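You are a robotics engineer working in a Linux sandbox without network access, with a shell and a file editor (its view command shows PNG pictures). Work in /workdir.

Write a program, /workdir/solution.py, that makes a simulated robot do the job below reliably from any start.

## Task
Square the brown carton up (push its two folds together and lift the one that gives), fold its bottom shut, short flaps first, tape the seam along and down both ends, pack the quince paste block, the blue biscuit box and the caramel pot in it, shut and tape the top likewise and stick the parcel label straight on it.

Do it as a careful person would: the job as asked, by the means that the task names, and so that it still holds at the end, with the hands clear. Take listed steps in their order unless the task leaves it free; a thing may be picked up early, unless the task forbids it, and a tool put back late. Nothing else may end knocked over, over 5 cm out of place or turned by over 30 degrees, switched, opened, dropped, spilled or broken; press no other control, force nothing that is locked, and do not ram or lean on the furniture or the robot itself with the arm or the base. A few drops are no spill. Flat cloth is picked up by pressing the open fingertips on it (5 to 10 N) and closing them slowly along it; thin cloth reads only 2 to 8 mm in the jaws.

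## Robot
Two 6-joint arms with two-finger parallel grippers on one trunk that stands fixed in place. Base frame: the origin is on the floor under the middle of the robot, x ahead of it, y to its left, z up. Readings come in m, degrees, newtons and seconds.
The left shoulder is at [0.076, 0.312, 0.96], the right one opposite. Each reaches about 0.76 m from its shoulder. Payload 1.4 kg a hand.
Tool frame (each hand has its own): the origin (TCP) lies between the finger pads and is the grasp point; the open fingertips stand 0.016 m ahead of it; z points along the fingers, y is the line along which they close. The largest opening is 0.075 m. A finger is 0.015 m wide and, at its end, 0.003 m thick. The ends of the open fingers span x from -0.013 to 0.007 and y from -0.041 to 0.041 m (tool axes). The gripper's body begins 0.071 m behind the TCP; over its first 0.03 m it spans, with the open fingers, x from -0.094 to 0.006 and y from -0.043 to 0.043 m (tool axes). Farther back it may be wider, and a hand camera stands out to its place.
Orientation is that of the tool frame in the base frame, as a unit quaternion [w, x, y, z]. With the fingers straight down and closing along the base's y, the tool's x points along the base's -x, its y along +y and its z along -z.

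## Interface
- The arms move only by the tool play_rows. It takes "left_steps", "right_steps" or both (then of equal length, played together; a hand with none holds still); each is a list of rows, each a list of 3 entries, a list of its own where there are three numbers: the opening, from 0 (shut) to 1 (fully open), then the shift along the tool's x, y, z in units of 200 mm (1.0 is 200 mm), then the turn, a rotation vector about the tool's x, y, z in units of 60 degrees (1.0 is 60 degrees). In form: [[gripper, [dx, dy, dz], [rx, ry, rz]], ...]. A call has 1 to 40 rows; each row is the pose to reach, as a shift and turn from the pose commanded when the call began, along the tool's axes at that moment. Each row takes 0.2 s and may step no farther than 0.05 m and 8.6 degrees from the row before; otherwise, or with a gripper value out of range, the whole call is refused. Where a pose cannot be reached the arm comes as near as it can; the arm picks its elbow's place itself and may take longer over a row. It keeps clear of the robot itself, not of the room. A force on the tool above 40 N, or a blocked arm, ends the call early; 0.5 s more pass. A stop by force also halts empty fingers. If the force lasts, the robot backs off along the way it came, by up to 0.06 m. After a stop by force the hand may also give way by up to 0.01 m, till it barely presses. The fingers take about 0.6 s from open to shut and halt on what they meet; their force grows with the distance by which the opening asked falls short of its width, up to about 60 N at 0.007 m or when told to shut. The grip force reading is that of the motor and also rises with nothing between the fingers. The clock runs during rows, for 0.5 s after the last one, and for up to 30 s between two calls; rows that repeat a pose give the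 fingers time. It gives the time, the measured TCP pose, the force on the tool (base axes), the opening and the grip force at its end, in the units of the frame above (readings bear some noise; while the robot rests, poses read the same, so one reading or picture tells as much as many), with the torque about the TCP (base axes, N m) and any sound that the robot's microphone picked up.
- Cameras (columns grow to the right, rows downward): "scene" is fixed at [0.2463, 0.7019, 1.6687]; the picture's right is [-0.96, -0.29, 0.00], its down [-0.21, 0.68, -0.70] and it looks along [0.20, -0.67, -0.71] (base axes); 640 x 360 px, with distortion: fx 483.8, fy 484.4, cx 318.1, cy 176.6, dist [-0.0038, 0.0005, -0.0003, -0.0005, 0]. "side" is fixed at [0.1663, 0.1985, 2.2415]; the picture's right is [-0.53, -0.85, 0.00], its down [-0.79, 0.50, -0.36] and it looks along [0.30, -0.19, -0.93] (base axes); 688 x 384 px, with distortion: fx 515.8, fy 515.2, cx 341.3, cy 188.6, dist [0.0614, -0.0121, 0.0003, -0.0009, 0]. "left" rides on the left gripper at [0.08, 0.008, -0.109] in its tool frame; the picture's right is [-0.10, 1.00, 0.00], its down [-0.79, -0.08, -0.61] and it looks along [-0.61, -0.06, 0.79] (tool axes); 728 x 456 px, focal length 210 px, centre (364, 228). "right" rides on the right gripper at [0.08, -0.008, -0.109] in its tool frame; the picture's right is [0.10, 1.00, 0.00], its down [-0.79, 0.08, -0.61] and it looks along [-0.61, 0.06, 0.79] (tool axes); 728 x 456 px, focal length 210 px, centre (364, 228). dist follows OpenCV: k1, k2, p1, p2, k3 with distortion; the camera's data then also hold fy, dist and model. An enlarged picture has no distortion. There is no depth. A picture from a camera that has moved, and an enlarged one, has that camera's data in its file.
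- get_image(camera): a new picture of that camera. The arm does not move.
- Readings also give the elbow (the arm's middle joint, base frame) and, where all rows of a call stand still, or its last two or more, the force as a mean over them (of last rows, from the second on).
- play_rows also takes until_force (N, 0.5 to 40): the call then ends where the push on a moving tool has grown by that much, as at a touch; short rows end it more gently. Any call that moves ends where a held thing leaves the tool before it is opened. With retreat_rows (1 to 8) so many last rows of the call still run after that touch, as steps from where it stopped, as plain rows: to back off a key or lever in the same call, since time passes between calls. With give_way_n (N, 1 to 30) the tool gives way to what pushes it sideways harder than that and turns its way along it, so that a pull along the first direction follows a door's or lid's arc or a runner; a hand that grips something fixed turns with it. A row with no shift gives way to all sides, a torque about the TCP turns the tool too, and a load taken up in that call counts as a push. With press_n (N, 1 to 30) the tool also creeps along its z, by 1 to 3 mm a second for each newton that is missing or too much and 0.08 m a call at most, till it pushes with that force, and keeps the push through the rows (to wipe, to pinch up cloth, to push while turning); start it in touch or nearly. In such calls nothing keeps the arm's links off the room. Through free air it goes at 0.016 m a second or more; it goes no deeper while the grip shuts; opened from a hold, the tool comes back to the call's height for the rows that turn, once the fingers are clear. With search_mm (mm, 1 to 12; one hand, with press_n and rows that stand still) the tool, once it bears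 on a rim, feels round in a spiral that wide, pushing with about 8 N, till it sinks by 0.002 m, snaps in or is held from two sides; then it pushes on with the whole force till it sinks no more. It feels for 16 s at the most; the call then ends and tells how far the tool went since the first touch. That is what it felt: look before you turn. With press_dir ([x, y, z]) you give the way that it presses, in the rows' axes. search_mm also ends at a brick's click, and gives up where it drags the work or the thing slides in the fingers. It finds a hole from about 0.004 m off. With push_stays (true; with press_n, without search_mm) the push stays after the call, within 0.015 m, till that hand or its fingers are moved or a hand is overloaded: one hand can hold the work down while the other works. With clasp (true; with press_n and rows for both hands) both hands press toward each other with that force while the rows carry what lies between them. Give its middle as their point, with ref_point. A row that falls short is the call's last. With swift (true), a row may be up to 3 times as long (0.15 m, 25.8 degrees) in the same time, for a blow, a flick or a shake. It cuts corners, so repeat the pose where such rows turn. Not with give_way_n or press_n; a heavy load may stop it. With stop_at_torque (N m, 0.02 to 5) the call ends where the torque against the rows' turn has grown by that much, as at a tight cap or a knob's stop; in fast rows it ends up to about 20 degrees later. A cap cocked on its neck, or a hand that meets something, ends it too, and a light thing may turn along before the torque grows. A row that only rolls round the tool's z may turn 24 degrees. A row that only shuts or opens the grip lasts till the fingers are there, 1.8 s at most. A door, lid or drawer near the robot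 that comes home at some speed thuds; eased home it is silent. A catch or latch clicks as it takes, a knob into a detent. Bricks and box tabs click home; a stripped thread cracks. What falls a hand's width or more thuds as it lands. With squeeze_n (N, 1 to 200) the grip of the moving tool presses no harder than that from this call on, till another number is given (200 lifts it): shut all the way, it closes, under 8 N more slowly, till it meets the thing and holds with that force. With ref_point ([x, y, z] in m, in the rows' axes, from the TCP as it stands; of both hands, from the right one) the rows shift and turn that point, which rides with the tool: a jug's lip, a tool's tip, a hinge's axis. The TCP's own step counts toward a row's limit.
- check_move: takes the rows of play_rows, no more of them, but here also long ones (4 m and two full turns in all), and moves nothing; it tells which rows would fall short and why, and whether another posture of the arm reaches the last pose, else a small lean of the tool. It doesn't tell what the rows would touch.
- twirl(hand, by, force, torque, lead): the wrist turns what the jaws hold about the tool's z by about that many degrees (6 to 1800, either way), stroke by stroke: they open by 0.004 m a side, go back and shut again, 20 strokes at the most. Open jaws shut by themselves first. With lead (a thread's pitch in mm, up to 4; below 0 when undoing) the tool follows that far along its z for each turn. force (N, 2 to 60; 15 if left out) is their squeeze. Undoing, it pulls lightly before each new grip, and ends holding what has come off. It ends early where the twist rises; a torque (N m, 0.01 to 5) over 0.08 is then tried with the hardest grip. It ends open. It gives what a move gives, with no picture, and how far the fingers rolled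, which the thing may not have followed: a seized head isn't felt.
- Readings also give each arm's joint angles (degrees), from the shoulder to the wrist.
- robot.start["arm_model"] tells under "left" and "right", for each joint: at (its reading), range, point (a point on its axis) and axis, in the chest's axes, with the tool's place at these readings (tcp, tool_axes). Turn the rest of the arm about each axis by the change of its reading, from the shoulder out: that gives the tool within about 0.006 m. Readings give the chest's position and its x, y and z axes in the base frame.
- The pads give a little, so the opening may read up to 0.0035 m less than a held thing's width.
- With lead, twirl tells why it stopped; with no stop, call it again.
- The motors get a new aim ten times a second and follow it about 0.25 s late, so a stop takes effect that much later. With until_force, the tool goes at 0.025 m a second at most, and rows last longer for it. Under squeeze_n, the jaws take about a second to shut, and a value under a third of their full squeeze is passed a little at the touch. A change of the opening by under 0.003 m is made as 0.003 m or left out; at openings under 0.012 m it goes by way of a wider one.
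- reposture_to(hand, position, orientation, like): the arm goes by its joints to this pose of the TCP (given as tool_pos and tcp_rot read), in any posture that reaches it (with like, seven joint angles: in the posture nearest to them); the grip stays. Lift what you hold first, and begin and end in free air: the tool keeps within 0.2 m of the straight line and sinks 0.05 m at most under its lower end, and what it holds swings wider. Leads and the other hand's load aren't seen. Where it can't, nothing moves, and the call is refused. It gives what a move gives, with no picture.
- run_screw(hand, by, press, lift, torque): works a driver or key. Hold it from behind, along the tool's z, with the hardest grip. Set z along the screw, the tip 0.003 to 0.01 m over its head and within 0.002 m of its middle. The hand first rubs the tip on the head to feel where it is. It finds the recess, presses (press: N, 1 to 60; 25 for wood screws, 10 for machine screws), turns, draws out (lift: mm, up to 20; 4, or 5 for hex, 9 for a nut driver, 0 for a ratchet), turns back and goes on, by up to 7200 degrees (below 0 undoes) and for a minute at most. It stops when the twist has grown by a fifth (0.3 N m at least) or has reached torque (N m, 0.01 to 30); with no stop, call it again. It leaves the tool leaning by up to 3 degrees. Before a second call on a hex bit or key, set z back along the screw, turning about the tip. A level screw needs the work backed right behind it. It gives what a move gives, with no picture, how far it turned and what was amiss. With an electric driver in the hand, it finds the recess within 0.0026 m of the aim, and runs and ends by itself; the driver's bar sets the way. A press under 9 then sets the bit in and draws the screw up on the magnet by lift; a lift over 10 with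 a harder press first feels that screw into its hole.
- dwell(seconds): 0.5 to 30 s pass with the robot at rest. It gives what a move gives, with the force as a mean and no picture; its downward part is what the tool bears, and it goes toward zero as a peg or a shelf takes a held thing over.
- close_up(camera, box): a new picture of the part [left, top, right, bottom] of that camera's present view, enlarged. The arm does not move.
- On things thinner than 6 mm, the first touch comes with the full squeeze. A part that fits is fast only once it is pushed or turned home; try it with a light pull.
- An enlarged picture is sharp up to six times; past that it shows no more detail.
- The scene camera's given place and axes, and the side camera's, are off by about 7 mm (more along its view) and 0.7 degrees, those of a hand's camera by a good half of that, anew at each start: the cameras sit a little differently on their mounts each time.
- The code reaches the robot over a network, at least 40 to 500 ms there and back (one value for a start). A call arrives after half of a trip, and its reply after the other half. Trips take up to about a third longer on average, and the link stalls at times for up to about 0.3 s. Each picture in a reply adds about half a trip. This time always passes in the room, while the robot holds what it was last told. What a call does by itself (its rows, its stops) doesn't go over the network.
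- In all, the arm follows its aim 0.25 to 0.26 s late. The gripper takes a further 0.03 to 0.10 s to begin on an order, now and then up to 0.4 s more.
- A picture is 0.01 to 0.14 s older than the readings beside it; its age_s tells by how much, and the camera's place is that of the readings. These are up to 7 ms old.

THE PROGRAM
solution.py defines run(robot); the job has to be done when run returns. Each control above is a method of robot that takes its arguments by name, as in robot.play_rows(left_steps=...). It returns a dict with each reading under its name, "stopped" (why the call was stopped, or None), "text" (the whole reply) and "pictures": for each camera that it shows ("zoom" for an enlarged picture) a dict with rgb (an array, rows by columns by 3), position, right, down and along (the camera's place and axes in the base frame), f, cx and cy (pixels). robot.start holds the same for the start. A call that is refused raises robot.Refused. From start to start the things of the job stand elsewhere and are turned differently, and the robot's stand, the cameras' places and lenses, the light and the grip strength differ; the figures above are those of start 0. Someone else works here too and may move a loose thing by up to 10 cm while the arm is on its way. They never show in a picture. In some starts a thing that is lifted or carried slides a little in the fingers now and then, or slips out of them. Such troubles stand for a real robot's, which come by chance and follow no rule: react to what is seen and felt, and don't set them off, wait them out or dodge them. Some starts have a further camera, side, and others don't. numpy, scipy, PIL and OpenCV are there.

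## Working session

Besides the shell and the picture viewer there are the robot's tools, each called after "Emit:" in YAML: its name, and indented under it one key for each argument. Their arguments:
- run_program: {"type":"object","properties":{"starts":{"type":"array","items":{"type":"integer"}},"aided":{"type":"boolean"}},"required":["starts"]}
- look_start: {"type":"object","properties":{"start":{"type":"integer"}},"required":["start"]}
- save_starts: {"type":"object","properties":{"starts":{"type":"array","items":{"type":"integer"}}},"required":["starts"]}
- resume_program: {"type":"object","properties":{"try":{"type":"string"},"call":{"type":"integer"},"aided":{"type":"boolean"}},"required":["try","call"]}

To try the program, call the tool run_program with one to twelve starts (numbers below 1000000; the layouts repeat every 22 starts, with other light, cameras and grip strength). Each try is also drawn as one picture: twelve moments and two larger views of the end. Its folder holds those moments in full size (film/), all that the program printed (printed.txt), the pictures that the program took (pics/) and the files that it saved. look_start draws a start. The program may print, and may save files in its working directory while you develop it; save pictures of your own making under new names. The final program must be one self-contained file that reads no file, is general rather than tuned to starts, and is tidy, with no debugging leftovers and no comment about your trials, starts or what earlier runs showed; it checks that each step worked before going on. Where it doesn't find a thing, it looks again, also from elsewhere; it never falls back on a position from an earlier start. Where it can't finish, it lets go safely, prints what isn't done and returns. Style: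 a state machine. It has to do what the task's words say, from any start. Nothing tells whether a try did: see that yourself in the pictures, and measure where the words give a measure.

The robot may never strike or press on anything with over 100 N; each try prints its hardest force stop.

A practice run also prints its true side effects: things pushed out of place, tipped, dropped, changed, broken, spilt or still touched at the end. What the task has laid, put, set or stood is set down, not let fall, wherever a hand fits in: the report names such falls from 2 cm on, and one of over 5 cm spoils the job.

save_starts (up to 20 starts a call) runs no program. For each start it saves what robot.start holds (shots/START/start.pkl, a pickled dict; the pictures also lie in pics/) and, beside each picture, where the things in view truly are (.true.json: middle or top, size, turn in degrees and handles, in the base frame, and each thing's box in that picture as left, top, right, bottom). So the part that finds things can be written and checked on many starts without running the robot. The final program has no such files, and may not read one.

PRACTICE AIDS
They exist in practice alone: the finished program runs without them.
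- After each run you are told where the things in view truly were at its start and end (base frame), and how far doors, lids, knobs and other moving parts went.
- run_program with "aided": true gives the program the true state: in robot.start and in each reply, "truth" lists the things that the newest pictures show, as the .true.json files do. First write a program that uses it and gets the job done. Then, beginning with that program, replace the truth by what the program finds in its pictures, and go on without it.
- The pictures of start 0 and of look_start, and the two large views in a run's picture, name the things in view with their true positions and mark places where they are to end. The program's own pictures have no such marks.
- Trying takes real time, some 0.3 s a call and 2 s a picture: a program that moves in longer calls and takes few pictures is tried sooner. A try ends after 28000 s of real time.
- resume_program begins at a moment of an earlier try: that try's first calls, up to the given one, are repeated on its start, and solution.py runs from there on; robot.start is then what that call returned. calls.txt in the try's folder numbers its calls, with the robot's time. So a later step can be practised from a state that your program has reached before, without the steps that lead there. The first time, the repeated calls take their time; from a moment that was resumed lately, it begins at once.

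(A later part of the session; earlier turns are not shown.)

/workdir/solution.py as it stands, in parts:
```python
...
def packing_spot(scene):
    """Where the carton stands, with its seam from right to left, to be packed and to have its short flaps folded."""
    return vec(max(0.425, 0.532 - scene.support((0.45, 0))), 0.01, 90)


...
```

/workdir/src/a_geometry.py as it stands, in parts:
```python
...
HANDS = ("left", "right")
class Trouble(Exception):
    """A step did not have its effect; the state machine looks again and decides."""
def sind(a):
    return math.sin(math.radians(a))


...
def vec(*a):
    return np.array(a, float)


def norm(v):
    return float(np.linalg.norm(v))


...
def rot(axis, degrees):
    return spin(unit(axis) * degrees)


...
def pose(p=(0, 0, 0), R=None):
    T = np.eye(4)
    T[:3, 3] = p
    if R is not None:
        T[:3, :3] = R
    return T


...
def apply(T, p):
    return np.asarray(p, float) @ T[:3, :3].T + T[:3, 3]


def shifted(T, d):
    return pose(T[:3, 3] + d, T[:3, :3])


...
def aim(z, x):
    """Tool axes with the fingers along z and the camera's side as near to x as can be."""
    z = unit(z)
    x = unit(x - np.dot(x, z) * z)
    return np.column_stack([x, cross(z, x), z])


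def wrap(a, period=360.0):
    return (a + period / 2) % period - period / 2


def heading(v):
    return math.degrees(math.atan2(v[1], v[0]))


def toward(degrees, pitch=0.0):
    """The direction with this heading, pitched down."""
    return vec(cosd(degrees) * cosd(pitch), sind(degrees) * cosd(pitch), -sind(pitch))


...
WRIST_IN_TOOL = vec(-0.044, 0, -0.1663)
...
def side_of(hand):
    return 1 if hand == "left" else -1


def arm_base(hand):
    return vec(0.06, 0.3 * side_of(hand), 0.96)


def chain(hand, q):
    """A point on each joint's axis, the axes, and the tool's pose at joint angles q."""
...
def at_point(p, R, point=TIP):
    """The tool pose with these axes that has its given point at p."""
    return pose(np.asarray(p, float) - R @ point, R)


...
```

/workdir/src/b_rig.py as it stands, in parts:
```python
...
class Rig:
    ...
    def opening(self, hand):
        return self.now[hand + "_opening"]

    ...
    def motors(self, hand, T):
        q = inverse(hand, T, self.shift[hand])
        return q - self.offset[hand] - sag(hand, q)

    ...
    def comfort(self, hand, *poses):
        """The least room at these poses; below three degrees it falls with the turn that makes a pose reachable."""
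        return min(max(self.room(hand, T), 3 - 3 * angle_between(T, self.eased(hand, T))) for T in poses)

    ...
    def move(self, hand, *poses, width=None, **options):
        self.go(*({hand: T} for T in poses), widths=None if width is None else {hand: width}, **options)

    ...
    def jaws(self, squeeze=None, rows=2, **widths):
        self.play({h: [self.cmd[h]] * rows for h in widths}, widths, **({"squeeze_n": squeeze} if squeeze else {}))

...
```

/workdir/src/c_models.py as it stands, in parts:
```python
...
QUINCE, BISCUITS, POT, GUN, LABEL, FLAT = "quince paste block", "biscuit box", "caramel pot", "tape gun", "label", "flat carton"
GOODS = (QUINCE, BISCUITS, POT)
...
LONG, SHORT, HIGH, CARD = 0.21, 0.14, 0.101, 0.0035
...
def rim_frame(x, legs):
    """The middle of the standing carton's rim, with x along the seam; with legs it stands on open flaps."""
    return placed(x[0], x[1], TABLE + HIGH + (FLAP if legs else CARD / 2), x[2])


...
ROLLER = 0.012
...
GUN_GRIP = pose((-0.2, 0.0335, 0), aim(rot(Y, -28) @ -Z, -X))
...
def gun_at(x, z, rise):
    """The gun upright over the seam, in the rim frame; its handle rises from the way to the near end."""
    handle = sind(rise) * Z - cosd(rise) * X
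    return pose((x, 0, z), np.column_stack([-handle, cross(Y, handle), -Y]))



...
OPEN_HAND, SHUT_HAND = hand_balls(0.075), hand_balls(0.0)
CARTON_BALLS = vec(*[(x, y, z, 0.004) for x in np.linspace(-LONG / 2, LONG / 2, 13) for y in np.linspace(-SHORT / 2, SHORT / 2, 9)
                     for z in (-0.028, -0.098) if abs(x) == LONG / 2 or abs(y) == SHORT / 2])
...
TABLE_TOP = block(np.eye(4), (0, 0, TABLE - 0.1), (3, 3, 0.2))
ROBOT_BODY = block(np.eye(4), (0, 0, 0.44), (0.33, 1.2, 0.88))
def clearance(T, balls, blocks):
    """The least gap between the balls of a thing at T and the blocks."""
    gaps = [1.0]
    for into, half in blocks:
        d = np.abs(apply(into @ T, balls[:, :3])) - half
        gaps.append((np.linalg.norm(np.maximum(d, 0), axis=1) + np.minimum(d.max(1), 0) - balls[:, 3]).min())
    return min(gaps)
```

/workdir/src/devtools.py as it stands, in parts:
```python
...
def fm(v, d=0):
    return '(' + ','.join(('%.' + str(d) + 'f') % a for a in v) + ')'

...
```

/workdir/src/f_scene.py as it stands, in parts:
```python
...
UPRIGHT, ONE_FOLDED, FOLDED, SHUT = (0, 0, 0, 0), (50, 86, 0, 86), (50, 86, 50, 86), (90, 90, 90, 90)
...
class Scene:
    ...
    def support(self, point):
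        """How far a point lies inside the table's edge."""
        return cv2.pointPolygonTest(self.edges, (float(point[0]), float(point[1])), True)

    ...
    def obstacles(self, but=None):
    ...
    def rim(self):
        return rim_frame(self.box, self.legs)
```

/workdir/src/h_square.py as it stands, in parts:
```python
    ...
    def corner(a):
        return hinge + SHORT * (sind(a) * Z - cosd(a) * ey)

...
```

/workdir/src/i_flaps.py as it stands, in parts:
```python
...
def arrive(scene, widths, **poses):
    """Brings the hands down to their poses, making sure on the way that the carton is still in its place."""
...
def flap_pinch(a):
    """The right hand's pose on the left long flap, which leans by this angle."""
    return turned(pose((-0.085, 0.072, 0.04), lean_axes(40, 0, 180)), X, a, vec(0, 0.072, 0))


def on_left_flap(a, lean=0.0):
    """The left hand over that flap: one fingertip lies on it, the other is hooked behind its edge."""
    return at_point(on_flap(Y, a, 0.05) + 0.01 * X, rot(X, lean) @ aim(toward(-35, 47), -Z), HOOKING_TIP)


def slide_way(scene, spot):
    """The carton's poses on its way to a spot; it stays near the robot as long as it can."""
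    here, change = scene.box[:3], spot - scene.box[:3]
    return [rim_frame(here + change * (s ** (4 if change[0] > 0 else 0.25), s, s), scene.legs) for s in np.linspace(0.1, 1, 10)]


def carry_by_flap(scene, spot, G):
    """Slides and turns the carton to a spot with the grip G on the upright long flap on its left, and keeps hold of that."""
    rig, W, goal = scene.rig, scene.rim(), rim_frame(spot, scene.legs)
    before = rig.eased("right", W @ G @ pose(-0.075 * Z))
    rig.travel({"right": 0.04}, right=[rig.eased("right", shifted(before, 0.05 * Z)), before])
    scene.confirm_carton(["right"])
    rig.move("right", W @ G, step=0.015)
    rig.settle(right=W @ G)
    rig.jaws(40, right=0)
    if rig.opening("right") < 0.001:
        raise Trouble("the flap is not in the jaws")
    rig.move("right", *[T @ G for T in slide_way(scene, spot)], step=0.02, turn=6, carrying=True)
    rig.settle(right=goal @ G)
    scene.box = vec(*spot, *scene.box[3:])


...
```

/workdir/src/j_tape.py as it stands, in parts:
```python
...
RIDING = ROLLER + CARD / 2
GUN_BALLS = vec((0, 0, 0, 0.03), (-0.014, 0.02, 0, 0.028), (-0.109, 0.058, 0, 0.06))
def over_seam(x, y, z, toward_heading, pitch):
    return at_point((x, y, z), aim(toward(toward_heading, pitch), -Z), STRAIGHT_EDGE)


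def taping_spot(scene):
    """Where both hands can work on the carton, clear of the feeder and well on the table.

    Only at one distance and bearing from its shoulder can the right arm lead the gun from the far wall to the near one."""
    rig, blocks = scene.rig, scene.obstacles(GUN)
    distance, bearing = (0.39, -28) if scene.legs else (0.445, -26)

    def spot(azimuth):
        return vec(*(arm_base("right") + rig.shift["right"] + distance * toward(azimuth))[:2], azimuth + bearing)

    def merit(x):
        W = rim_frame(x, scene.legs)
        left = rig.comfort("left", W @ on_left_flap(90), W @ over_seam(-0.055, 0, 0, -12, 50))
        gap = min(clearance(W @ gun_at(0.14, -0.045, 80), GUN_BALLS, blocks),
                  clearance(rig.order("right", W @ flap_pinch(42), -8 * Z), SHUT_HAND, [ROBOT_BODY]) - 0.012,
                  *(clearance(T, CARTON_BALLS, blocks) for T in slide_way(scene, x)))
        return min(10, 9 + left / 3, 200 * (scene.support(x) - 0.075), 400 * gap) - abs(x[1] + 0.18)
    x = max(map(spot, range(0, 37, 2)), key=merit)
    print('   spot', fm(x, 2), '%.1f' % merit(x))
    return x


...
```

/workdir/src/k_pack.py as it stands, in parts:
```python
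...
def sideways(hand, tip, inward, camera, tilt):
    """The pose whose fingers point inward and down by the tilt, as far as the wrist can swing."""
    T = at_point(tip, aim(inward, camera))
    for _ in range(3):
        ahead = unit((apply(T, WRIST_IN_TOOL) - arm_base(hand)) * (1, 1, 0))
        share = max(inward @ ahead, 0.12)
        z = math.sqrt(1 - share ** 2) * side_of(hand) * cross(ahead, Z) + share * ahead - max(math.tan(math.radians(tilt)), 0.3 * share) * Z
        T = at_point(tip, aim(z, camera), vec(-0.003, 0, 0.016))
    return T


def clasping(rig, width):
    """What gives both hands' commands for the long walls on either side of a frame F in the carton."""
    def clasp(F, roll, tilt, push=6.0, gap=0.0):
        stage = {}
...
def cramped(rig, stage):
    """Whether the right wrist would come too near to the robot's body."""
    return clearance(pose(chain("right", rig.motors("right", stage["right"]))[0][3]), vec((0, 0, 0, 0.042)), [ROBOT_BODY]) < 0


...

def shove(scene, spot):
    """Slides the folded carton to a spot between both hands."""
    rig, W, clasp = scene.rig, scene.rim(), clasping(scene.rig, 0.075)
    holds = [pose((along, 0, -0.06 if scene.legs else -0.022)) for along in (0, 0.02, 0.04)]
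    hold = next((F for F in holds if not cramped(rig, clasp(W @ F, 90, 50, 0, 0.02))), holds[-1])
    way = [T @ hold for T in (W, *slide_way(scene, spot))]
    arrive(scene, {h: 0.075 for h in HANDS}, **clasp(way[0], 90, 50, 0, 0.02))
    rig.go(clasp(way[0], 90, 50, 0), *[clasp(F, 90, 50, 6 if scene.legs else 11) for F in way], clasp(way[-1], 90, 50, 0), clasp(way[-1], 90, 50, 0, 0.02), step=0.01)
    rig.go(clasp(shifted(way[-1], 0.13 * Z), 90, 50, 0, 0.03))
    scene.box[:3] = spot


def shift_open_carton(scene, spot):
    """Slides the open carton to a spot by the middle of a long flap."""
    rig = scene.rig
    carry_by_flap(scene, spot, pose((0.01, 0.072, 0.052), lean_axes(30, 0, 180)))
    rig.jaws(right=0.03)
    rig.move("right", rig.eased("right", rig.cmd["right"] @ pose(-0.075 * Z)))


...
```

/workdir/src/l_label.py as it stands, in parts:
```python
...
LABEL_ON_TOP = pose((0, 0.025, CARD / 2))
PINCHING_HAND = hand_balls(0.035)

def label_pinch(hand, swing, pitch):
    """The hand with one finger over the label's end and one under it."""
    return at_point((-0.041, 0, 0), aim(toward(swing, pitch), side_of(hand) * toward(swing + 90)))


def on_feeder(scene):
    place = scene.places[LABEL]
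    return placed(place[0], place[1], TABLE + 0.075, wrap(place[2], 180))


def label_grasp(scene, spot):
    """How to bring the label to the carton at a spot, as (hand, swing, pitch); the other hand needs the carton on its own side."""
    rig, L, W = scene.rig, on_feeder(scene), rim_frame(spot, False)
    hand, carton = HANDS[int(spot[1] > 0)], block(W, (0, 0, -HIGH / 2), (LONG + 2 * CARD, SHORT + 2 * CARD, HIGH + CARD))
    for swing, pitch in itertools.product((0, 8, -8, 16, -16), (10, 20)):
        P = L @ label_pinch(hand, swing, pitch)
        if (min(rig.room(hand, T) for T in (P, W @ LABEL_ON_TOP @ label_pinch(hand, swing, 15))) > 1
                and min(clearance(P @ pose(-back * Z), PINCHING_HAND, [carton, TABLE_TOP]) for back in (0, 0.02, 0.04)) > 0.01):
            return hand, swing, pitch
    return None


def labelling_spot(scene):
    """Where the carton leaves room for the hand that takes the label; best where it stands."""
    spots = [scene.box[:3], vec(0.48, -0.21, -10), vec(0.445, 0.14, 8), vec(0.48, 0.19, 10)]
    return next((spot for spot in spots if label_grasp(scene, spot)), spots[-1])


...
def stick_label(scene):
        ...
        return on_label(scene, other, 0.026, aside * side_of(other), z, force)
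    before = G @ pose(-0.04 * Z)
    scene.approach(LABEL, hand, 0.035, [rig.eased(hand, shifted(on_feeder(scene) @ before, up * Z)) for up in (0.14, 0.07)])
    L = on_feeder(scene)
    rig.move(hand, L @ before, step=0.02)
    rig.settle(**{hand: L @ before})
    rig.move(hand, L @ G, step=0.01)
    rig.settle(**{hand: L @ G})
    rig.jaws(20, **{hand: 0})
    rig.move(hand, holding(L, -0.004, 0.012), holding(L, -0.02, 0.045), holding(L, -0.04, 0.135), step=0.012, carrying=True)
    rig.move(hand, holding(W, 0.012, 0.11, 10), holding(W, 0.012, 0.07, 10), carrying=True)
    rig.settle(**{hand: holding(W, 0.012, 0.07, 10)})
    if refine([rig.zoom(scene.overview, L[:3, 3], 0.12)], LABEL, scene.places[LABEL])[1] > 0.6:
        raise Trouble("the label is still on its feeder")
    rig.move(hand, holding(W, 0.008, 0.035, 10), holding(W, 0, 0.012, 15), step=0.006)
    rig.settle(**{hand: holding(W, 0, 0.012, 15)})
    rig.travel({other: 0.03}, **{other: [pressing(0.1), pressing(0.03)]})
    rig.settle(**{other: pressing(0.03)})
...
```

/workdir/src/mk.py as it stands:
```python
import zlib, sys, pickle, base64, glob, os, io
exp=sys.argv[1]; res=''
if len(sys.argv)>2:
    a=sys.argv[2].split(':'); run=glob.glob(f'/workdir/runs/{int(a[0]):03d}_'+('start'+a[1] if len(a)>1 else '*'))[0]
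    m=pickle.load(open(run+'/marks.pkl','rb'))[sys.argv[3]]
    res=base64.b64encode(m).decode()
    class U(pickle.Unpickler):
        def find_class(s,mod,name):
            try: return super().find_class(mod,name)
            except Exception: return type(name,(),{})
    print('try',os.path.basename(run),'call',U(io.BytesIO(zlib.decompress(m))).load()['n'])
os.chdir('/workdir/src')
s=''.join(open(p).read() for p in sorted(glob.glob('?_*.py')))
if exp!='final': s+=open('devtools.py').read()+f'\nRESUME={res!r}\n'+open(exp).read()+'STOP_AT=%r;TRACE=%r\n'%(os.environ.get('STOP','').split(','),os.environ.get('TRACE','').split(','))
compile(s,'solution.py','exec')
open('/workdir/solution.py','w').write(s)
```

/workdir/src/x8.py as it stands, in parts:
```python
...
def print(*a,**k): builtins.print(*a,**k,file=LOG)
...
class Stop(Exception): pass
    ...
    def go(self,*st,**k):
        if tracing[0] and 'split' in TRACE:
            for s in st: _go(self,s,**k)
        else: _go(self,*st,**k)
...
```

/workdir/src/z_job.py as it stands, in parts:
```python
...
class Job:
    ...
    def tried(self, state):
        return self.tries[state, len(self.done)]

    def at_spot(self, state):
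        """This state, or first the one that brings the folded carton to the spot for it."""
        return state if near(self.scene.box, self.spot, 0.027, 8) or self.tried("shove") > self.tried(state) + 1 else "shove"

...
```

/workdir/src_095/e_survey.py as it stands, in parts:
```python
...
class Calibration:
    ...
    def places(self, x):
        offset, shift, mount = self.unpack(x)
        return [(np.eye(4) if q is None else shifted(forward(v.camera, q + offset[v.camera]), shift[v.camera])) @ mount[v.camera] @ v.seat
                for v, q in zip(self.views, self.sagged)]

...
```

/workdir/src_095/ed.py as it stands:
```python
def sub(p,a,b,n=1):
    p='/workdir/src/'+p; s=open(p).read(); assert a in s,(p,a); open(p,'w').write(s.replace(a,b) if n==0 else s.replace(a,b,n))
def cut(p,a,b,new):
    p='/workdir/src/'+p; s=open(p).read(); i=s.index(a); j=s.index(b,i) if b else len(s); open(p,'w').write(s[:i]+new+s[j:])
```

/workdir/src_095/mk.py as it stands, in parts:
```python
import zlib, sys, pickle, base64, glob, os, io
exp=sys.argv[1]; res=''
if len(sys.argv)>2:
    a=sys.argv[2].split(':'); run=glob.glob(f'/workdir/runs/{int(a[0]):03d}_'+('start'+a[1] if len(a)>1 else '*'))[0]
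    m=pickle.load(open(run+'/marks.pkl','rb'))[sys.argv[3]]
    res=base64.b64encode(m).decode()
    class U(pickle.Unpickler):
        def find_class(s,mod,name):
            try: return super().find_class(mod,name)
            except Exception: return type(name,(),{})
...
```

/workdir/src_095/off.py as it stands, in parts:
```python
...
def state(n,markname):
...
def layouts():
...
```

View /workdir/runs/099_start56/film.png

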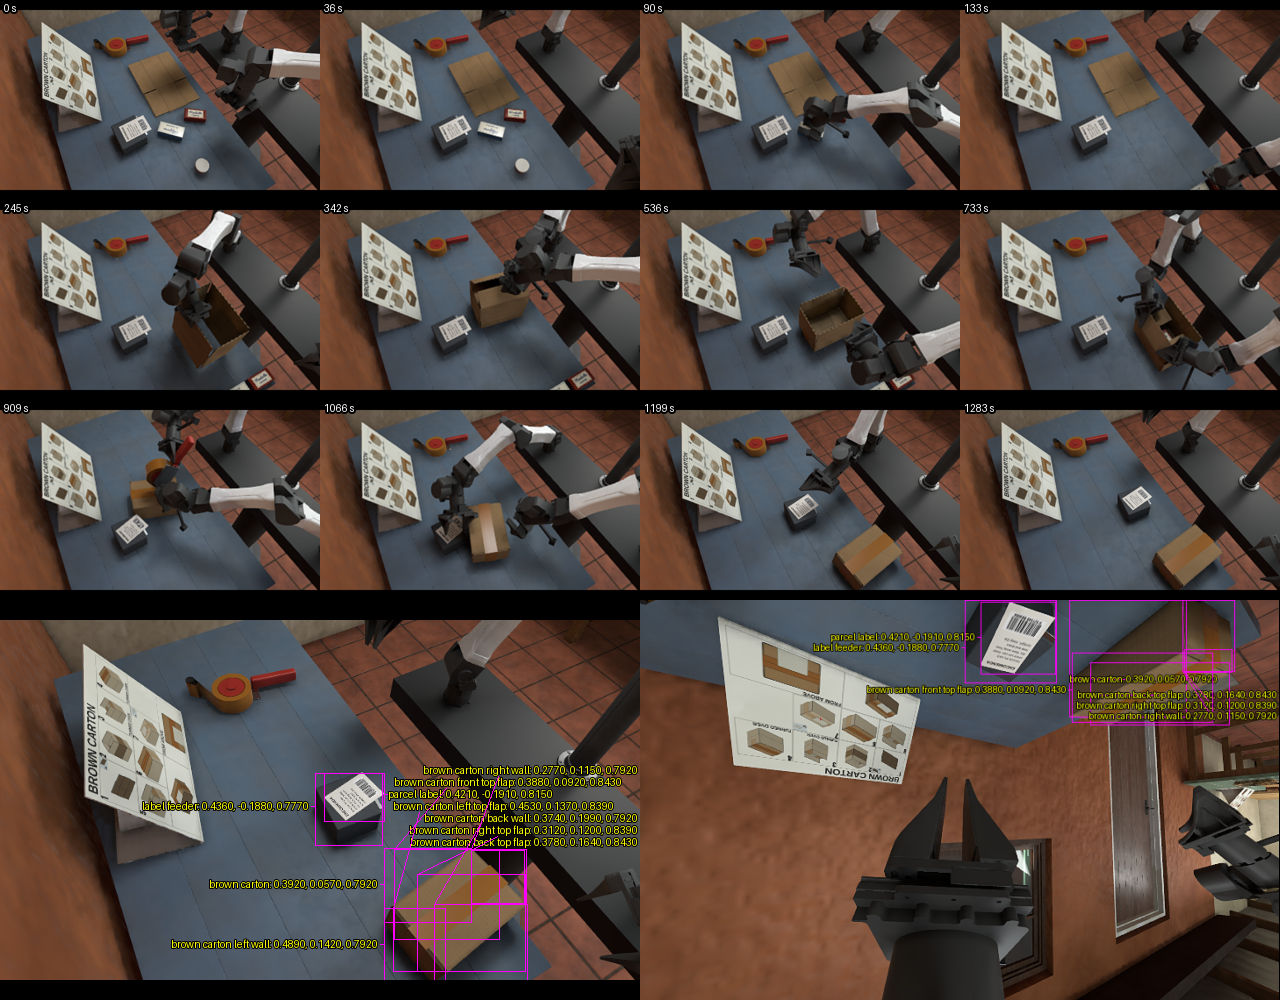

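```bash
cd /workdir/src; cat > /tmp/e.py <<'E'
from ed import *
cut('l_label.py','def label_pinch','def on_feeder','''def label_pinch(hand, swing, pitch):
    """The hand with one finger over the label's end and one under it; the more it is swung aside, the nearer to a corner."""
    tip = (-0.041 - 0.004 * abs(sind(swing)), -0.02 * sind(swing), 0)
    return at_point(tip, rot(Y, pitch) @ aim(toward(swing), side_of(hand) * toward(swing + 90)))


''')
cut('l_label.py','    for swing, pitch in itertools.product((0, 8','def labelling_spot','''    ways = []
    for swing, pitch in itertools.product(side_of(hand) * np.arange(-56, 17, 8), (10, 20)):
        taking, laying = L @ label_pinch(hand, swing, pitch), shifted(W @ LABEL_ON_TOP @ label_pinch(hand, swing, 15), 0.012 * Z)
        room = min(rig.room(hand, taking), rig.room(hand, laying))
        gap = min(clearance(taking @ pose(-back * Z), PINCHING_HAND, [carton, TABLE_TOP]) for back in (0, 0.02, 0.04))
        if room > 1 and gap > 0.01:
            ways.append((min(room, 12) + 500 * min(gap, 0.025) - abs(swing) / 10 - pitch / 5, hand, swing, pitch))
    return max(ways)[1:] if ways else None


''')
sub('l_label.py','spots = [scene.box[:3], vec(0.48, -0.21, -10), vec(0.445, 0.14, 8), vec(0.48, 0.19, 10)]','spots = [scene.box[:3], vec(0.47, -0.21, -10), vec(0.445, 0.14, 8), vec(0.48, 0.19, 10)]')
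sub('l_label.py','''    rig.jaws(20, **{hand: 0})
''','''    for _ in range(3):
        rig.jaws(20, **{hand: 0})
        print('   pinch', way, '%.1f' % (1000 * rig.opening(hand)))
        if rig.opening(hand) < 0.0013:
            break
        rig.jaws(**{hand: 0.02})
        L = L @ pose(-0.006 * X)
        rig.move(hand, shifted(rig.cmd[hand], -0.006 * L[:3, 0]))
    else:
        raise Trouble("the feeder's lip is in the jaws")
''')
cut('i_flaps.py','def slide_way','def carry_by_flap','''def slide_way(scene, spot):
    """The carton's poses on its way to a spot; it goes sideways and turns where it is nearest to the robot."""
    here, change = scene.box[:3], spot - scene.box[:3]
    ahead, aside = ((0, 0, 0.25, 1), (0, 0.3, 1, 1)) if change[0] > 0 else ((0, 0.75, 1, 1), (0, 0, 0.7, 1))
    return [rim_frame(here + change * [np.interp(s, (0, 0.2, 0.8, 1), shares) for shares in (ahead, aside, aside)], scene.legs)
            for s in np.linspace(0.1, 1, 10)]


''')
sub('j_tape.py','''400 * gap) - abs(x[1] + 0.18)''','''400 * gap) - abs(x[1] + 0.18) - 3 * (not scene.legs and not label_grasp(scene, x))''')
cut('k_pack.py','def shove','def shift_open','''def shove(scene, spot):
    """Slides the folded carton toward a spot between both hands: along its seam, where it may slip, or else across it."""
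    rig, W, here, clasp = scene.rig, scene.rim(), scene.box[:3], clasping(scene.rig, 0.075)
    turn = wrap(spot[2] - here[2], 180)
    ways = np.column_stack([toward(here[2]), toward(here[2] + 90 + turn / 2)])
    along, across = np.linalg.solve(ways[:2], (spot - here)[:2])
    lengthwise = abs(along) > min(0.05, max(abs(across), abs(turn) / 300))
    change = ways[:, 0] * along if lengthwise else ways[:, 1] * across + turn * Z
    holds = [pose((x, 0, -0.06 if scene.legs else -0.022)) for x in (0, 0.015, 0.03)]
    hold = next((F for F in holds if not cramped(rig, clasp(W @ F, 90, 50, 0, 0.02))), holds[-1])
    way = [rim_frame(here + s * change, scene.legs) @ hold for s in np.linspace(0, 1, 9)]
    push = 14 if lengthwise and not scene.legs else 6
    arrive(scene, {h: 0.075 for h in HANDS}, **clasp(way[0], 90, 50, 0, 0.02))
    rig.go(clasp(way[0], 90, 50, 0), *[clasp(F, 90, 50, push) for F in way], clasp(way[-1], 90, 50, 0), clasp(way[-1], 90, 50, 0, 0.02), step=0.01)
    rig.go(clasp(shifted(way[-1], 0.13 * Z), 90, 50, 0, 0.03))
    scene.box[:3] += change


''')
sub('z_job.py','self.tried("shove") > self.tried(state) + 1','self.tried("shove") > min(self.tried(state) + 2, 4)')
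E
PYTHONPATH=. python3 /tmp/e.py
cat > /tmp/h.py <<'E'
exec(open('/workdir/src/off.py').read())
import io,contextlib,time
for n,(r,mk) in layouts().items():
    scene,rig=state(r,mk)
    for g in GOODS: scene.places.pop(g,None)
    scene.legs=False; scene.box=vec(*packing_spot(scene),90,*ONE_FOLDED); t=time.process_time()
    with contextlib.redirect_stdout(io.StringIO()): sp=taping_spot(scene)
    t=time.process_time()-t
    W=rim_frame(sp,False); B=scene.obstacles(GUN); sw=slide_way(scene,sp)
    gaps=[clearance(W@gun_at(.14,-.045,80),GUN_BALLS,B),clearance(W,CARTON_BALLS,B),min(clearance(T,CARTON_BALLS,B) for T in sw),min(clearance(T@flap_pinch(0),SHUT_HAND,[ROBOT_BODY]) for T in sw)]
    scene.box=vec(*sp,90,*SHUT); ls=labelling_spot(scene); w=label_grasp(scene,ls)
    print(n,fm(scene.places[LABEL]*(1000,1000,1)),fm(sp*(1000,1000,1)),fm(1000*vec(*gaps)),'c%.0f'%rig.comfort("left", W @ on_left_flap(90), W @ over_seam(-0.055, 0, 0, -12, 50)),'r%.0f'%min(rig.room('right',T@flap_pinch(0)) for T in sw),'sup%.0f'%(1000*min(scene.support(T[:2,3]) for T in sw)),w[0],int(w[1]),w[2],'room%.0f'%rig.room(w[0],on_feeder(scene)@label_pinch(*w)),fm(ls*(1000,1000,1)) if norm(ls-sp)>0 else '','%.1fs'%t)
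E
python3 /tmp/h.py
```

```text
0 (720,34,-13) (497,-171,-10) (147,116,106,42) c14 r35 sup82 left 0 10 room31  0.3s
1 (620,193,-29) (501,-176,-10) (261,225,96,40) c24 r33 sup177 left 0 20 room17  0.3s
2 (656,-115,20) (512,-227,-16) (53,10,10,40) c-16 r33 sup129 right 0 20 room26 (445,140,8) 0.3s
3 (749,9,-21) (487,-174,-10) (138,124,124,39) c26 r36 sup82 left 0 10 room29  0.3s
4 (702,-114,11) (507,-191,-12) (20,20,20,45) c7 r35 sup82 left -56 10 room34  0.3s
5 (681,-45,-17) (498,-179,-10) (75,37,37,39) c10 r35 sup127 left -8 10 room31  0.3s
6 (671,140,28) (494,-176,-10) (236,201,108,39) c18 r35 sup131 left 0 10 room29  0.3s
7 (701,110,-11) (462,-204,-14) (260,228,115,35) c26 r40 sup121 left 0 10 room22  0.2s
8 (754,-34,-9) (495,-211,-14) (139,121,88,76) c-2 r43 sup82 left 0 10 room16  0.3s
9 (722,11,25) (505,-221,-16) (178,144,61,81) c-9 r41 sup82 left -24 10 room37  0.3s
10 (641,45,-5) (503,-175,-10) (152,104,38,40) c17 r34 sup175 left 0 10 room27  0.3s
11 (693,44,-10) (481,-179,-10) (160,126,89,38) c29 r37 sup125 left 0 10 room29  0.3s
12 (653,-145,2) (508,-256,-20) (68,11,11,39) c-31 r32 sup173 left -48 10 room29  0.3s
13 (670,108,-0) (495,-181,-10) (219,176,89,39) c16 r35 sup117 left 0 10 room31  0.3s
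14 (662,12,-0) (501,-186,-12) (136,87,52,39) c20 r33 sup127 left -8 10 room24  0.3s
15 (702,-78,-0) (492,-179,-10) (44,36,36,39) c25 r36 sup83 left -40 10 room32  0.3s
16 (709,13,0) (504,-187,-12) (141,102,98,40) c12 r34 sup82 left 0 10 room35  0.3s
17 (666,63,-3) (489,-178,-10) (174,130,67,38) c25 r36 sup129 left 0 10 room28  0.3s
18 (660,-81,18) (493,-204,-14) (60,23,23,38) c0 r35 sup132 left -56 10 room27  0.3s
19 (612,109,0) (468,-179,-10) (218,170,32,36) c38 r39 sup177 left 8 10 room17  0.2s
20 (630,52,-23) (500,-173,-10) (134,101,32,39) c21 r34 sup174 left 0 10 room14  0.3s
21 (667,188,-10) (486,-179,-10) (287,258,120,38) c28 r36 sup125 left 8 10 room12  0.3s
```

```bash
cd /workdir/src; cat > /tmp/a.py <<'E'
exec(open('/workdir/src/off.py').read())
out=[]
for d in sorted(glob.glob('/workdir/runs/09[0-7]_start*')):
    r,s=os.path.basename(d).split('_start')
    if not os.path.exists(d+'/marks.pkl') or not os.path.exists(d+'/log.txt'): continue
    log=open(d+'/log.txt').read()
    for k in pickle.load(open(d+'/marks.pkl','rb')):
        if k.startswith('tape'):
            try: scene,rig=state(r+':'+s,k)
            except Exception as e: continue
            if scene.legs: continue
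            v=vec(*scene.box[:2],0)-(arm_base('right')+getattr(rig,'shift',{'right':0})['right']); part=log.split('MARK '+k)[1].split('MARK')[0]
            tr=re.findall(r'tape: (.{0,30})',part)
            out.append((1000*norm(v[:2]),scene.box[2]-heading(v),s,tr))
for o in sorted(out): print('%.0f/%.0f %s %s'%(o[0],o[1],o[2],o[3] or ''),end='; ')
scene,rig=state('97:56','tape423')
print()
end=LONG/2+CARD+ROLLER
for dist in (.41,.42,.43,.445,.46):
  for be in (-26,-34):
    W=rim_frame(vec(*(arm_base("right") + rig.shift["right"] + dist * toward(8))[:2], 8+be),False)
    P=[W@gun_at(*a)@GUN_GRIP for a in ((.14,-.044,80),(.045,RIDING,82),(-.129,.018,45),(-.126,-.032,44),(-end,-.05,44),(-end,-.05,70),(-.15,-.04,55),(-.14,.03,45))]
    print(dist,be,fm([rig.room('right',T) for T in P]),fm([1000*norm(apply(T,WRIST_IN_TOOL)-chain('right',rig.motors('right',T))[0][1]) for T in P]))
E
python3 /tmp/a.py
```

```text
390/-29 26 ; 417/-29 32 ; 426/-25 35 ['stopped in row 16 (right hand)']; 429/-26 26 ["the left hand can't get there"]; 429/-26 24 ['the gun has slipped']; 429/-26 24 ; 430/-26 16 ; 430/-25 23 ; 431/-26 35 ['stopped in row 16 (right hand)']; 431/-26 24 ['the gun has slipped']; 435/-26 32 ["the left hand can't get there"]; 435/-25 42 ; 435/-25 30 ["the tape doesn't stick"]; 438/-27 34 ["the tape doesn't stick"]; 438/-27 34 ['stopped in row 5 (left hand): ']; 438/-27 34 ['stopped in row 5 (left hand): ']; 438/-27 34 ['stopped in row 5 (left hand): ']; 439/-28 34 ['stopped in row 38 (left hand):']; 440/-25 46 ; 442/-25 35 ['stopped in row 16 (right hand)']; 442/-25 35 ["the left hand can't get there"]; 442/-25 35 ['stopped in row 16 (right hand)']; 442/-25 35 ["the left hand can't get there"]; 443/-26 56 ; 444/-25 39 ; 447/-27 52 ; 447/-26 43 ; 448/-25 40 ; 449/-25 25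 ; 456/-26 11 ; 468/-24 19 ; 481/-23 7 ["the tape gun doesn't stay in i"]; 481/-23 7 ["the tape gun doesn't stay in i"]; 481/-23 7 ["the tape gun doesn't stay in i"]; 482/-24 7 ["the tape gun doesn't stay in i"]; 496/14 34 ['stopped in row 40 (left hand):']; 
0.41 -26 (23,22,12,-0,-4,19,7,14) (492,422,123,90,88,196,111,126)
0.41 -34 (11,8,-6,-6,-9,-5,-10,-8) (468,400,119,85,81,179,103,125)
0.42 -26 (22,21,12,-0,-4,17,7,13) (501,431,130,98,98,205,119,132)
0.42 -34 (10,7,-6,-5,-8,-6,-10,-8) (477,408,126,93,91,188,112,130)
0.43 -26 (13,20,12,0,-3,15,8,12) (510,440,136,107,107,213,128,138)
0.43 -34 (9,6,-6,-5,-7,-6,-10,-7) (485,417,133,102,101,197,121,136)
0.445 -26 (-13,19,11,1,-1,13,9,10) (524,453,147,121,121,227,141,147)
0.445 -34 (8,4,-5,-5,-5,-7,-10,-7) (499,430,144,116,115,211,134,146)
0.46 -26 (-22,17,10,3,1,11,8,9) (537,466,159,134,135,240,154,158)
0.46 -34 (7,3,-5,-4,-4,-8,-10,-6) (512,443,155,130,130,225,148,157)
```

```bash
cd /workdir/src; cat > /tmp/e.py <<'E'
from ed import *
sub('j_tape.py','''    def spot(azimuth):
        return vec(*(arm_base("right") + rig.shift["right"] + distance * toward(azimuth))[:2], azimuth + bearing)
''','''    def spot(azimuth, nearer):
        return vec(*(arm_base("right") + rig.shift["right"] + (distance - nearer) * toward(azimuth))[:2], azimuth + bearing)
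''')
sub('j_tape.py','(0.445, -26)','(0.442, -26)')
sub('j_tape.py','''    x = max(map(spot, range(0, 37, 2)), key=merit)
''','''    x = spot(*max(itertools.product(range(0, 37, 2), (0, 0.01, 0.02)), key=lambda way: merit(spot(*way)) - 90 * way[1]))
''')
sub('j_tape.py','400 * gap) - abs(x[1] + 0.18) - 3 *','400 * gap - 3) - abs(x[1] + 0.18) - 5 *')
sub('l_label.py','-0.041 - 0.004 *','-0.041 - 0.006 *')
sub('l_label.py','np.arange(-56, 17, 8)','np.arange(-80, 17, 8)')
E
PYTHONPATH=. python3 /tmp/e.py; python3 /tmp/h.py | grep -E "^(2|4|5|8|9|12|15|18) "; cat > /tmp/a.py <<'E'
exec(open('/workdir/src/off.py').read())
for n,(r,mk) in layouts().items():
    if n not in (2,4,8,9,12,18): continue
    scene,rig=state(r,mk)
    for g in GOODS: scene.places.pop(g,None)
    scene.legs=True; scene.box=vec(*packing_spot(scene),90,*ONE_FOLDED); sp=taping_spot(scene); print(n,'%.0f'%(1000*norm((sp-arm_base('right')-rig.shift['right'])[:2])),'%.0f'%(1000*min(clearance(T,CARTON_BALLS,scene.obstacles(GUN)) for T in slide_way(scene,sp))))
E
python3 /tmp/a.py
```

```text
2 (656,-115,20) (489,-231,-16) (59,20,20,37) c-8 r32 sup129 left -64 10 room21  0.9s
4 (702,-114,11) (485,-197,-12) (36,43,43,43) c20 r34 sup82 left -64 10 room32  0.9s
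5 (681,-45,-17) (496,-180,-10) (77,38,38,39) c11 r35 sup127 left -8 10 room31  1.0s
8 (754,-34,-9) (495,-227,-16) (158,134,87,76) c-11 r42 sup82 left 0 10 room16  0.9s
9 (722,11,25) (502,-221,-16) (179,146,61,80) c-8 r41 sup82 left -24 10 room37  0.9s
12 (653,-145,2) (485,-258,-20) (70,22,22,37) c-21 r32 sup173 left -40 10 room32  0.9s
15 (702,-78,-0) (489,-180,-10) (45,39,39,38) c25 r36 sup83 left -40 10 room31  0.9s
18 (660,-81,18) (480,-207,-14) (66,30,30,37) c6 r35 sup132 left -56 10 room26  0.9s
   spot (0.44,-0.18,-10.00) 10.0
2 390 34
   spot (0.46,-0.23,-18.00) 6.4
4 390 76
   spot (0.45,-0.28,-24.00) -4.0
8 390 114
   spot (0.46,-0.28,-26.00) -3.2
9 390 81
   spot (0.44,-0.19,-12.00) 10.0
12 390 35
   spot (0.43,-0.18,-10.00) 10.0
18 390 42
```

```bash
cd /workdir/src; python3 mk.py x8.py; timeout 600 python3 fake.py 2 2>&1 | tail -3; python3 mk.py x8.py; rm -rf ../src_100; cp -r ../src ../src_100
```

```text
   label (0.0,0.0,0.0) 0.89
The job is done.
```

Emit:
run_program:
  starts: [68,78,80,75,51,57,48,62,37,61,21,22]
  aided: true

```text
start 68: the program ran to its end; ended at 743 s after 397 calls; force stops 0; side effects: gal gun is still touched; picture: runs/100_start68/film.png
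truly, at the start (base frame, m): brown carton middle [0.492, -0.266, 0.742], turned -84.0 degrees; quince paste block middle [0.4, -0.07, 0.758], turned 143.0 degrees; brown carton inside top [0.448, -0.271, 0.813], turned -84.0 degrees; blue biscuit box middle [0.526, 0.034, 0.761], turned -80.0 degrees; caramel pot middle [0.39, 0.123, 0.764], turned -27.0 degrees; parcel label middle [0.659, -0.113, 0.815], turned -70.0 degrees; brown carton left bottom flap middle [0.407, -0.24, 0.748], turned to 0.0 degrees (shut 90.0, open 0.0); brown carton front bottom flap middle [0.407, -0.275, 0.742], turned to 0.0 degrees (shut 90.0, open 0.0); brown carton left wall middle [0.488, -0.231, 0.748], turned to 2.0 degrees (shut 90.0, open 0.0); brown carton back bottom flap middle [0.422, -0.415, 0.751], turned to 0.0 degrees (shut 90.0, open 0.0); brown carton right bottom flap middle [0.43, -0.449, 0.744], turned to -0.0 degrees (shut 90.0, open 0.0); brown carton back wall middle [0.508, -0.405, 0.751], turned to 178.0 degrees (shut 90.0, open 0.0); brown carton left top flap middle [0.57, -0.222, 0.748], turned to 0.0 degrees (shut 90.0, open 0.0); brown carton front top flap middle [0.578, -0.256, 0.742], turned to 0.0 degrees (shut 90.0, open 0.0); brown carton right wall middle [0.512, -0.44, 0.744], turned to 2.0 degrees (shut 90.0, open 0.0); brown carton back top flap middle [0.594, -0.395, 0.751], turned to 0.0 degrees (shut 90.0, open 0.0)
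truly, at the end (base frame, m): brown carton middle [0.465, -0.122, 0.861], turned 168.0 degrees; quince paste block middle [0.678, 0.261, 0.758], turned 180.0 degrees; brown carton inside top [0.45, -0.192, 0.906], turned 168.0 degrees; blue biscuit box middle [0.436, 0.254, 0.761], turned -1.0 degrees; caramel pot middle [0.54, 0.259, 0.764], turned 108.0 degrees; parcel label middle [0.659, -0.113, 0.815], turned -70.0 degrees; red tape gun middle [0.562, -0.688, 0.986], turned -7.0 degrees; carton leaflet middle [0.851, -0.508, 0.873], turned -88.0 degrees
truly, parts that move: brown carton left bottom flap turns from 90 (shut) to 0 (open) degrees: 0 at the start, 0 to 118.1 on the way, 87.6 at the end; brown carton front bottom flap turns from 90 (shut) to 0 (open) degrees: 0 at the start, -2.4 to 90.3 on the way, 51.5 at the end; brown carton left wall turns from 90 (shut) to 0 (open) degrees: 2 at the start, 2 to 135 on the way, 88.9 at the end; brown carton back bottom flap turns from 90 (shut) to 0 (open) degrees: 0 at the start, -11.8 to 90.3 on the way, 50.2 at the end; brown carton right bottom flap turns from 90 (shut) to 0 (open) degrees: -0 at the start, -0 to 118 on the way, 87.5 at the end; brown carton back wall turns from 90 (shut) to 0 (open) degrees: 178 at the start, 45 to 178 on the way, 91.1 at the end; brown carton left top flap turns from 90 (shut) to 0 (open) degrees: 0 at the start, 0 to 3.5 on the way, 1.1 at the end; brown carton front top flap turns from 90 (shut) to 0 (open) degrees: 0 at the start, -0.6 to 3.6 on the way, -0.1 at the end
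survey clear drag square stand first_flaps place spread spread place first_flaps place spread place first_flaps place spread !323[the left hand can't get there] first_flaps second_flap tape CRASH
['squared']

start 78: the program ran to its end; ended at 1024 s after 551 calls; force stops 0; side effects: none; picture: runs/100_start78/film.png
truly, at the start (base frame, m): brown carton middle [0.411, -0.28, 0.742], turned -92.0 degrees; quince paste block middle [0.375, -0.099, 0.758], turned 145.0 degrees; brown carton inside top [0.367, -0.279, 0.813], turned -92.0 degrees; blue biscuit box middle [0.512, -0.082, 0.761], turned -44.0 degrees; caramel pot middle [0.483, 0.109, 0.764], turned -102.0 degrees; parcel label middle [0.651, -0.144, 0.815], turned -88.0 degrees; brown carton back bottom flap middle [0.32, -0.417, 0.751], turned to 0.0 degrees (shut 90.0, open 0.0); brown carton front bottom flap middle [0.325, -0.277, 0.742], turned to 0.0 degrees (shut 90.0, open 0.0); brown carton back wall middle [0.406, -0.42, 0.751], turned to 178.0 degrees (shut 90.0, open 0.0); brown carton left bottom flap middle [0.33, -0.242, 0.748], turned to 0.0 degrees (shut 90.0, open 0.0); brown carton left wall middle [0.413, -0.245, 0.748], turned to 2.0 degrees (shut 90.0, open 0.0); brown carton back top flap middle [0.492, -0.423, 0.751], turned to 0.0 degrees (shut 90.0, open 0.0); brown carton front top flap middle [0.498, -0.284, 0.742], turned to 0.0 degrees (shut 90.0, open 0.0); brown carton left top flap middle [0.495, -0.248, 0.748], turned to 0.0 degrees (shut 90.0, open 0.0); red tape gun middle [0.491, -0.664, 0.769], turned -11.0 degrees; label feeder middle [0.677, -0.144, 0.777], turned -88.0 degrees
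truly, at the end (base frame, m): brown carton middle [0.506, -0.187, 0.792], turned -19.0 degrees; quince paste block middle [0.501, -0.262, 0.806], turned -19.0 degrees; brown carton inside top [0.482, -0.255, 0.748], turned -19.0 degrees; blue biscuit box middle [0.508, -0.264, 0.768], turned 161.0 degrees; caramel pot middle [0.42, -0.238, 0.771], turned -167.0 degrees; parcel label middle [0.492, -0.227, 0.845], turned -109.0 degrees; brown carton left top flap middle [0.415, -0.231, 0.839], turned to 89.9 degrees (shut 90.0, open 0.0); brown carton back top flap middle [0.471, -0.289, 0.843], turned to 90.2 degrees (shut 90.0, open 0.0); brown carton front top flap middle [0.494, -0.22, 0.843], turned to 90.2 degrees (shut 90.0, open 0.0); brown carton left wall middle [0.381, -0.22, 0.792], turned to 89.6 degrees (shut 90.0, open 0.0); brown carton back wall middle [0.459, -0.323, 0.792], turned to 90.4 degrees (shut 90.0, open 0.0); brown carton right top flap middle [0.55, -0.278, 0.839], turned to 89.9 degrees (shut 90.0, open 0.0); brown carton left bottom flap middle [0.415, -0.231, 0.745], turned to 89.7 degrees (shut 90.0, open 0.0); brown carton back bottom flap middle [0.471, -0.289, 0.742], turned to 90.0 degrees (shut 90.0, open 0.0); brown carton right wall middle [0.583, -0.29, 0.792], turned to 89.6 degrees (shut 90.0, open 0.0); brown carton front bottom flap middle [0.494, -0.22, 0.742], turned to 90.0 degrees (shut 90.0, open 0.0)
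truly, parts that move: brown carton back bottom flap turns from 90 (shut) to 0 (open) degrees: 0 at the start, -12.2 to 90.4 on the way, 90 at the end; brown carton front bottom flap turns from 90 (shut) to 0 (open) degrees: 0 at the start, 0 to 90.4 on the way, 90 at the end; brown carton back wall turns from 90 (shut) to 0 (open) degrees: 178 at the start, 45 to 178 on the way, 90.4 at the end; brown carton left bottom flap turns from 90 (shut) to 0 (open) degrees: 0 at the start, 0 to 118 on the way, 89.7 at the end; brown carton left wall turns from 90 (shut) to 0 (open) degrees: 2 at the start, 2 to 135 on the way, 89.6 at the end; brown carton back top flap turns from 90 (shut) to 0 (open) degrees: 0 at the start, -15 to 90.4 on the way, 90.2 at the end; brown carton front top flap turns from 90 (shut) to 0 (open) degrees: 0 at the start, -16.7 to 90.4 on the way, 90.2 at the end; brown carton left top flap turns from 90 (shut) to 0 (open) degrees: 0 at the start, -75.8 to 117.5 on the way, 89.9 at the end
survey clear drag square stand first_flaps second_flap tape turn place flare pack pack pack spread first_flaps second_flap tape label smooth
['squared', 'bottom taped', 'flared', 'caramel pot', 'biscuit box', 'quince paste block', 'top taped', 'labelled']

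start 80: the program ran to its end; ended at 1024 s after 596 calls; force stops 0; side effects: none; picture: runs/100_start80/film.png
truly, at the start (base frame, m): brown carton middle [0.475, -0.18, 0.742], turned -90.0 degrees; quince paste block middle [0.586, 0.156, 0.758], turned 172.0 degrees; brown carton inside top [0.43, -0.18, 0.813], turned -90.0 degrees; blue biscuit box middle [0.396, 0.177, 0.761], turned 178.0 degrees; caramel pot middle [0.63, -0.091, 0.764], turned -176.0 degrees; parcel label middle [0.665, 0.01, 0.815], turned -90.0 degrees; brown carton left bottom flap middle [0.393, -0.145, 0.748], turned to 0.0 degrees (shut 90.0, open 0.0); brown carton front bottom flap middle [0.389, -0.18, 0.742], turned to 0.0 degrees (shut 90.0, open 0.0); brown carton back bottom flap middle [0.389, -0.32, 0.751], turned to 0.0 degrees (shut 90.0, open 0.0); brown carton left wall middle [0.475, -0.145, 0.748], turned to 2.0 degrees (shut 90.0, open 0.0); brown carton back wall middle [0.475, -0.32, 0.751], turned to 178.0 degrees (shut 90.0, open 0.0); brown carton left top flap middle [0.557, -0.145, 0.748], turned to 0.0 degrees (shut 90.0, open 0.0); brown carton front top flap middle [0.561, -0.18, 0.742], turned to 0.0 degrees (shut 90.0, open 0.0); brown carton back top flap middle [0.561, -0.32, 0.751], turned to 0.0 degrees (shut 90.0, open 0.0); label feeder middle [0.691, 0.01, 0.777], turned -90.0 degrees
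truly, at the end (base frame, m): brown carton middle [0.503, -0.099, 0.792], turned -9.0 degrees; quince paste block middle [0.512, -0.176, 0.806], turned -9.0 degrees; brown carton inside top [0.493, -0.17, 0.748], turned -9.0 degrees; blue biscuit box middle [0.52, -0.178, 0.768], turned 171.0 degrees; caramel pot middle [0.431, -0.166, 0.771], turned 87.0 degrees; parcel label middle [0.498, -0.139, 0.845], turned -98.0 degrees; brown carton left top flap middle [0.422, -0.16, 0.839], turned to 89.9 degrees (shut 90.0, open 0.0); brown carton back top flap middle [0.487, -0.206, 0.843], turned to 90.2 degrees (shut 90.0, open 0.0); brown carton back wall middle [0.482, -0.241, 0.792], turned to 90.1 degrees (shut 90.0, open 0.0); brown carton left wall middle [0.387, -0.154, 0.792], turned to 89.9 degrees (shut 90.0, open 0.0); brown carton front top flap middle [0.498, -0.134, 0.843], turned to 90.2 degrees (shut 90.0, open 0.0); brown carton right top flap middle [0.563, -0.181, 0.839], turned to 89.9 degrees (shut 90.0, open 0.0); brown carton left bottom flap middle [0.422, -0.16, 0.745], turned to 89.7 degrees (shut 90.0, open 0.0); brown carton back bottom flap middle [0.487, -0.206, 0.742], turned to 90.0 degrees (shut 90.0, open 0.0); brown carton right wall middle [0.598, -0.186, 0.792], turned to 89.9 degrees (shut 90.0, open 0.0); brown carton front bottom flap middle [0.498, -0.134, 0.742], turned to 90.0 degrees (shut 90.0, open 0.0)
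truly, parts that move: brown carton left bottom flap turns from 90 (shut) to 0 (open) degrees: 0 at the start, 0 to 116.9 on the way, 89.7 at the end; brown carton front bottom flap turns from 90 (shut) to 0 (open) degrees: 0 at the start, -0.7 to 90.4 on the way, 90 at the end; brown carton back bottom flap turns from 90 (shut) to 0 (open) degrees: 0 at the start, -12.9 to 90.4 on the way, 90 at the end; brown carton left wall turns from 90 (shut) to 0 (open) degrees: 2 at the start, 2 to 135 on the way, 89.9 at the end; brown carton back wall turns from 90 (shut) to 0 (open) degrees: 178 at the start, 45 to 178 on the way, 90.1 at the end; brown carton left top flap turns from 90 (shut) to 0 (open) degrees: 0 at the start, -68.4 to 117.5 on the way, 89.9 at the end; brown carton front top flap turns from 90 (shut) to 0 (open) degrees: 0 at the start, -17.8 to 90.3 on the way, 90.2 at the end; brown carton back top flap turns from 90 (shut) to 0 (open) degrees: 0 at the start, -13.8 to 90.4 on the way, 90.2 at the end
survey clear drag square stand first_flaps second_flap tape turn place flare pack pack pack spread first_flaps second_flap tape label smooth
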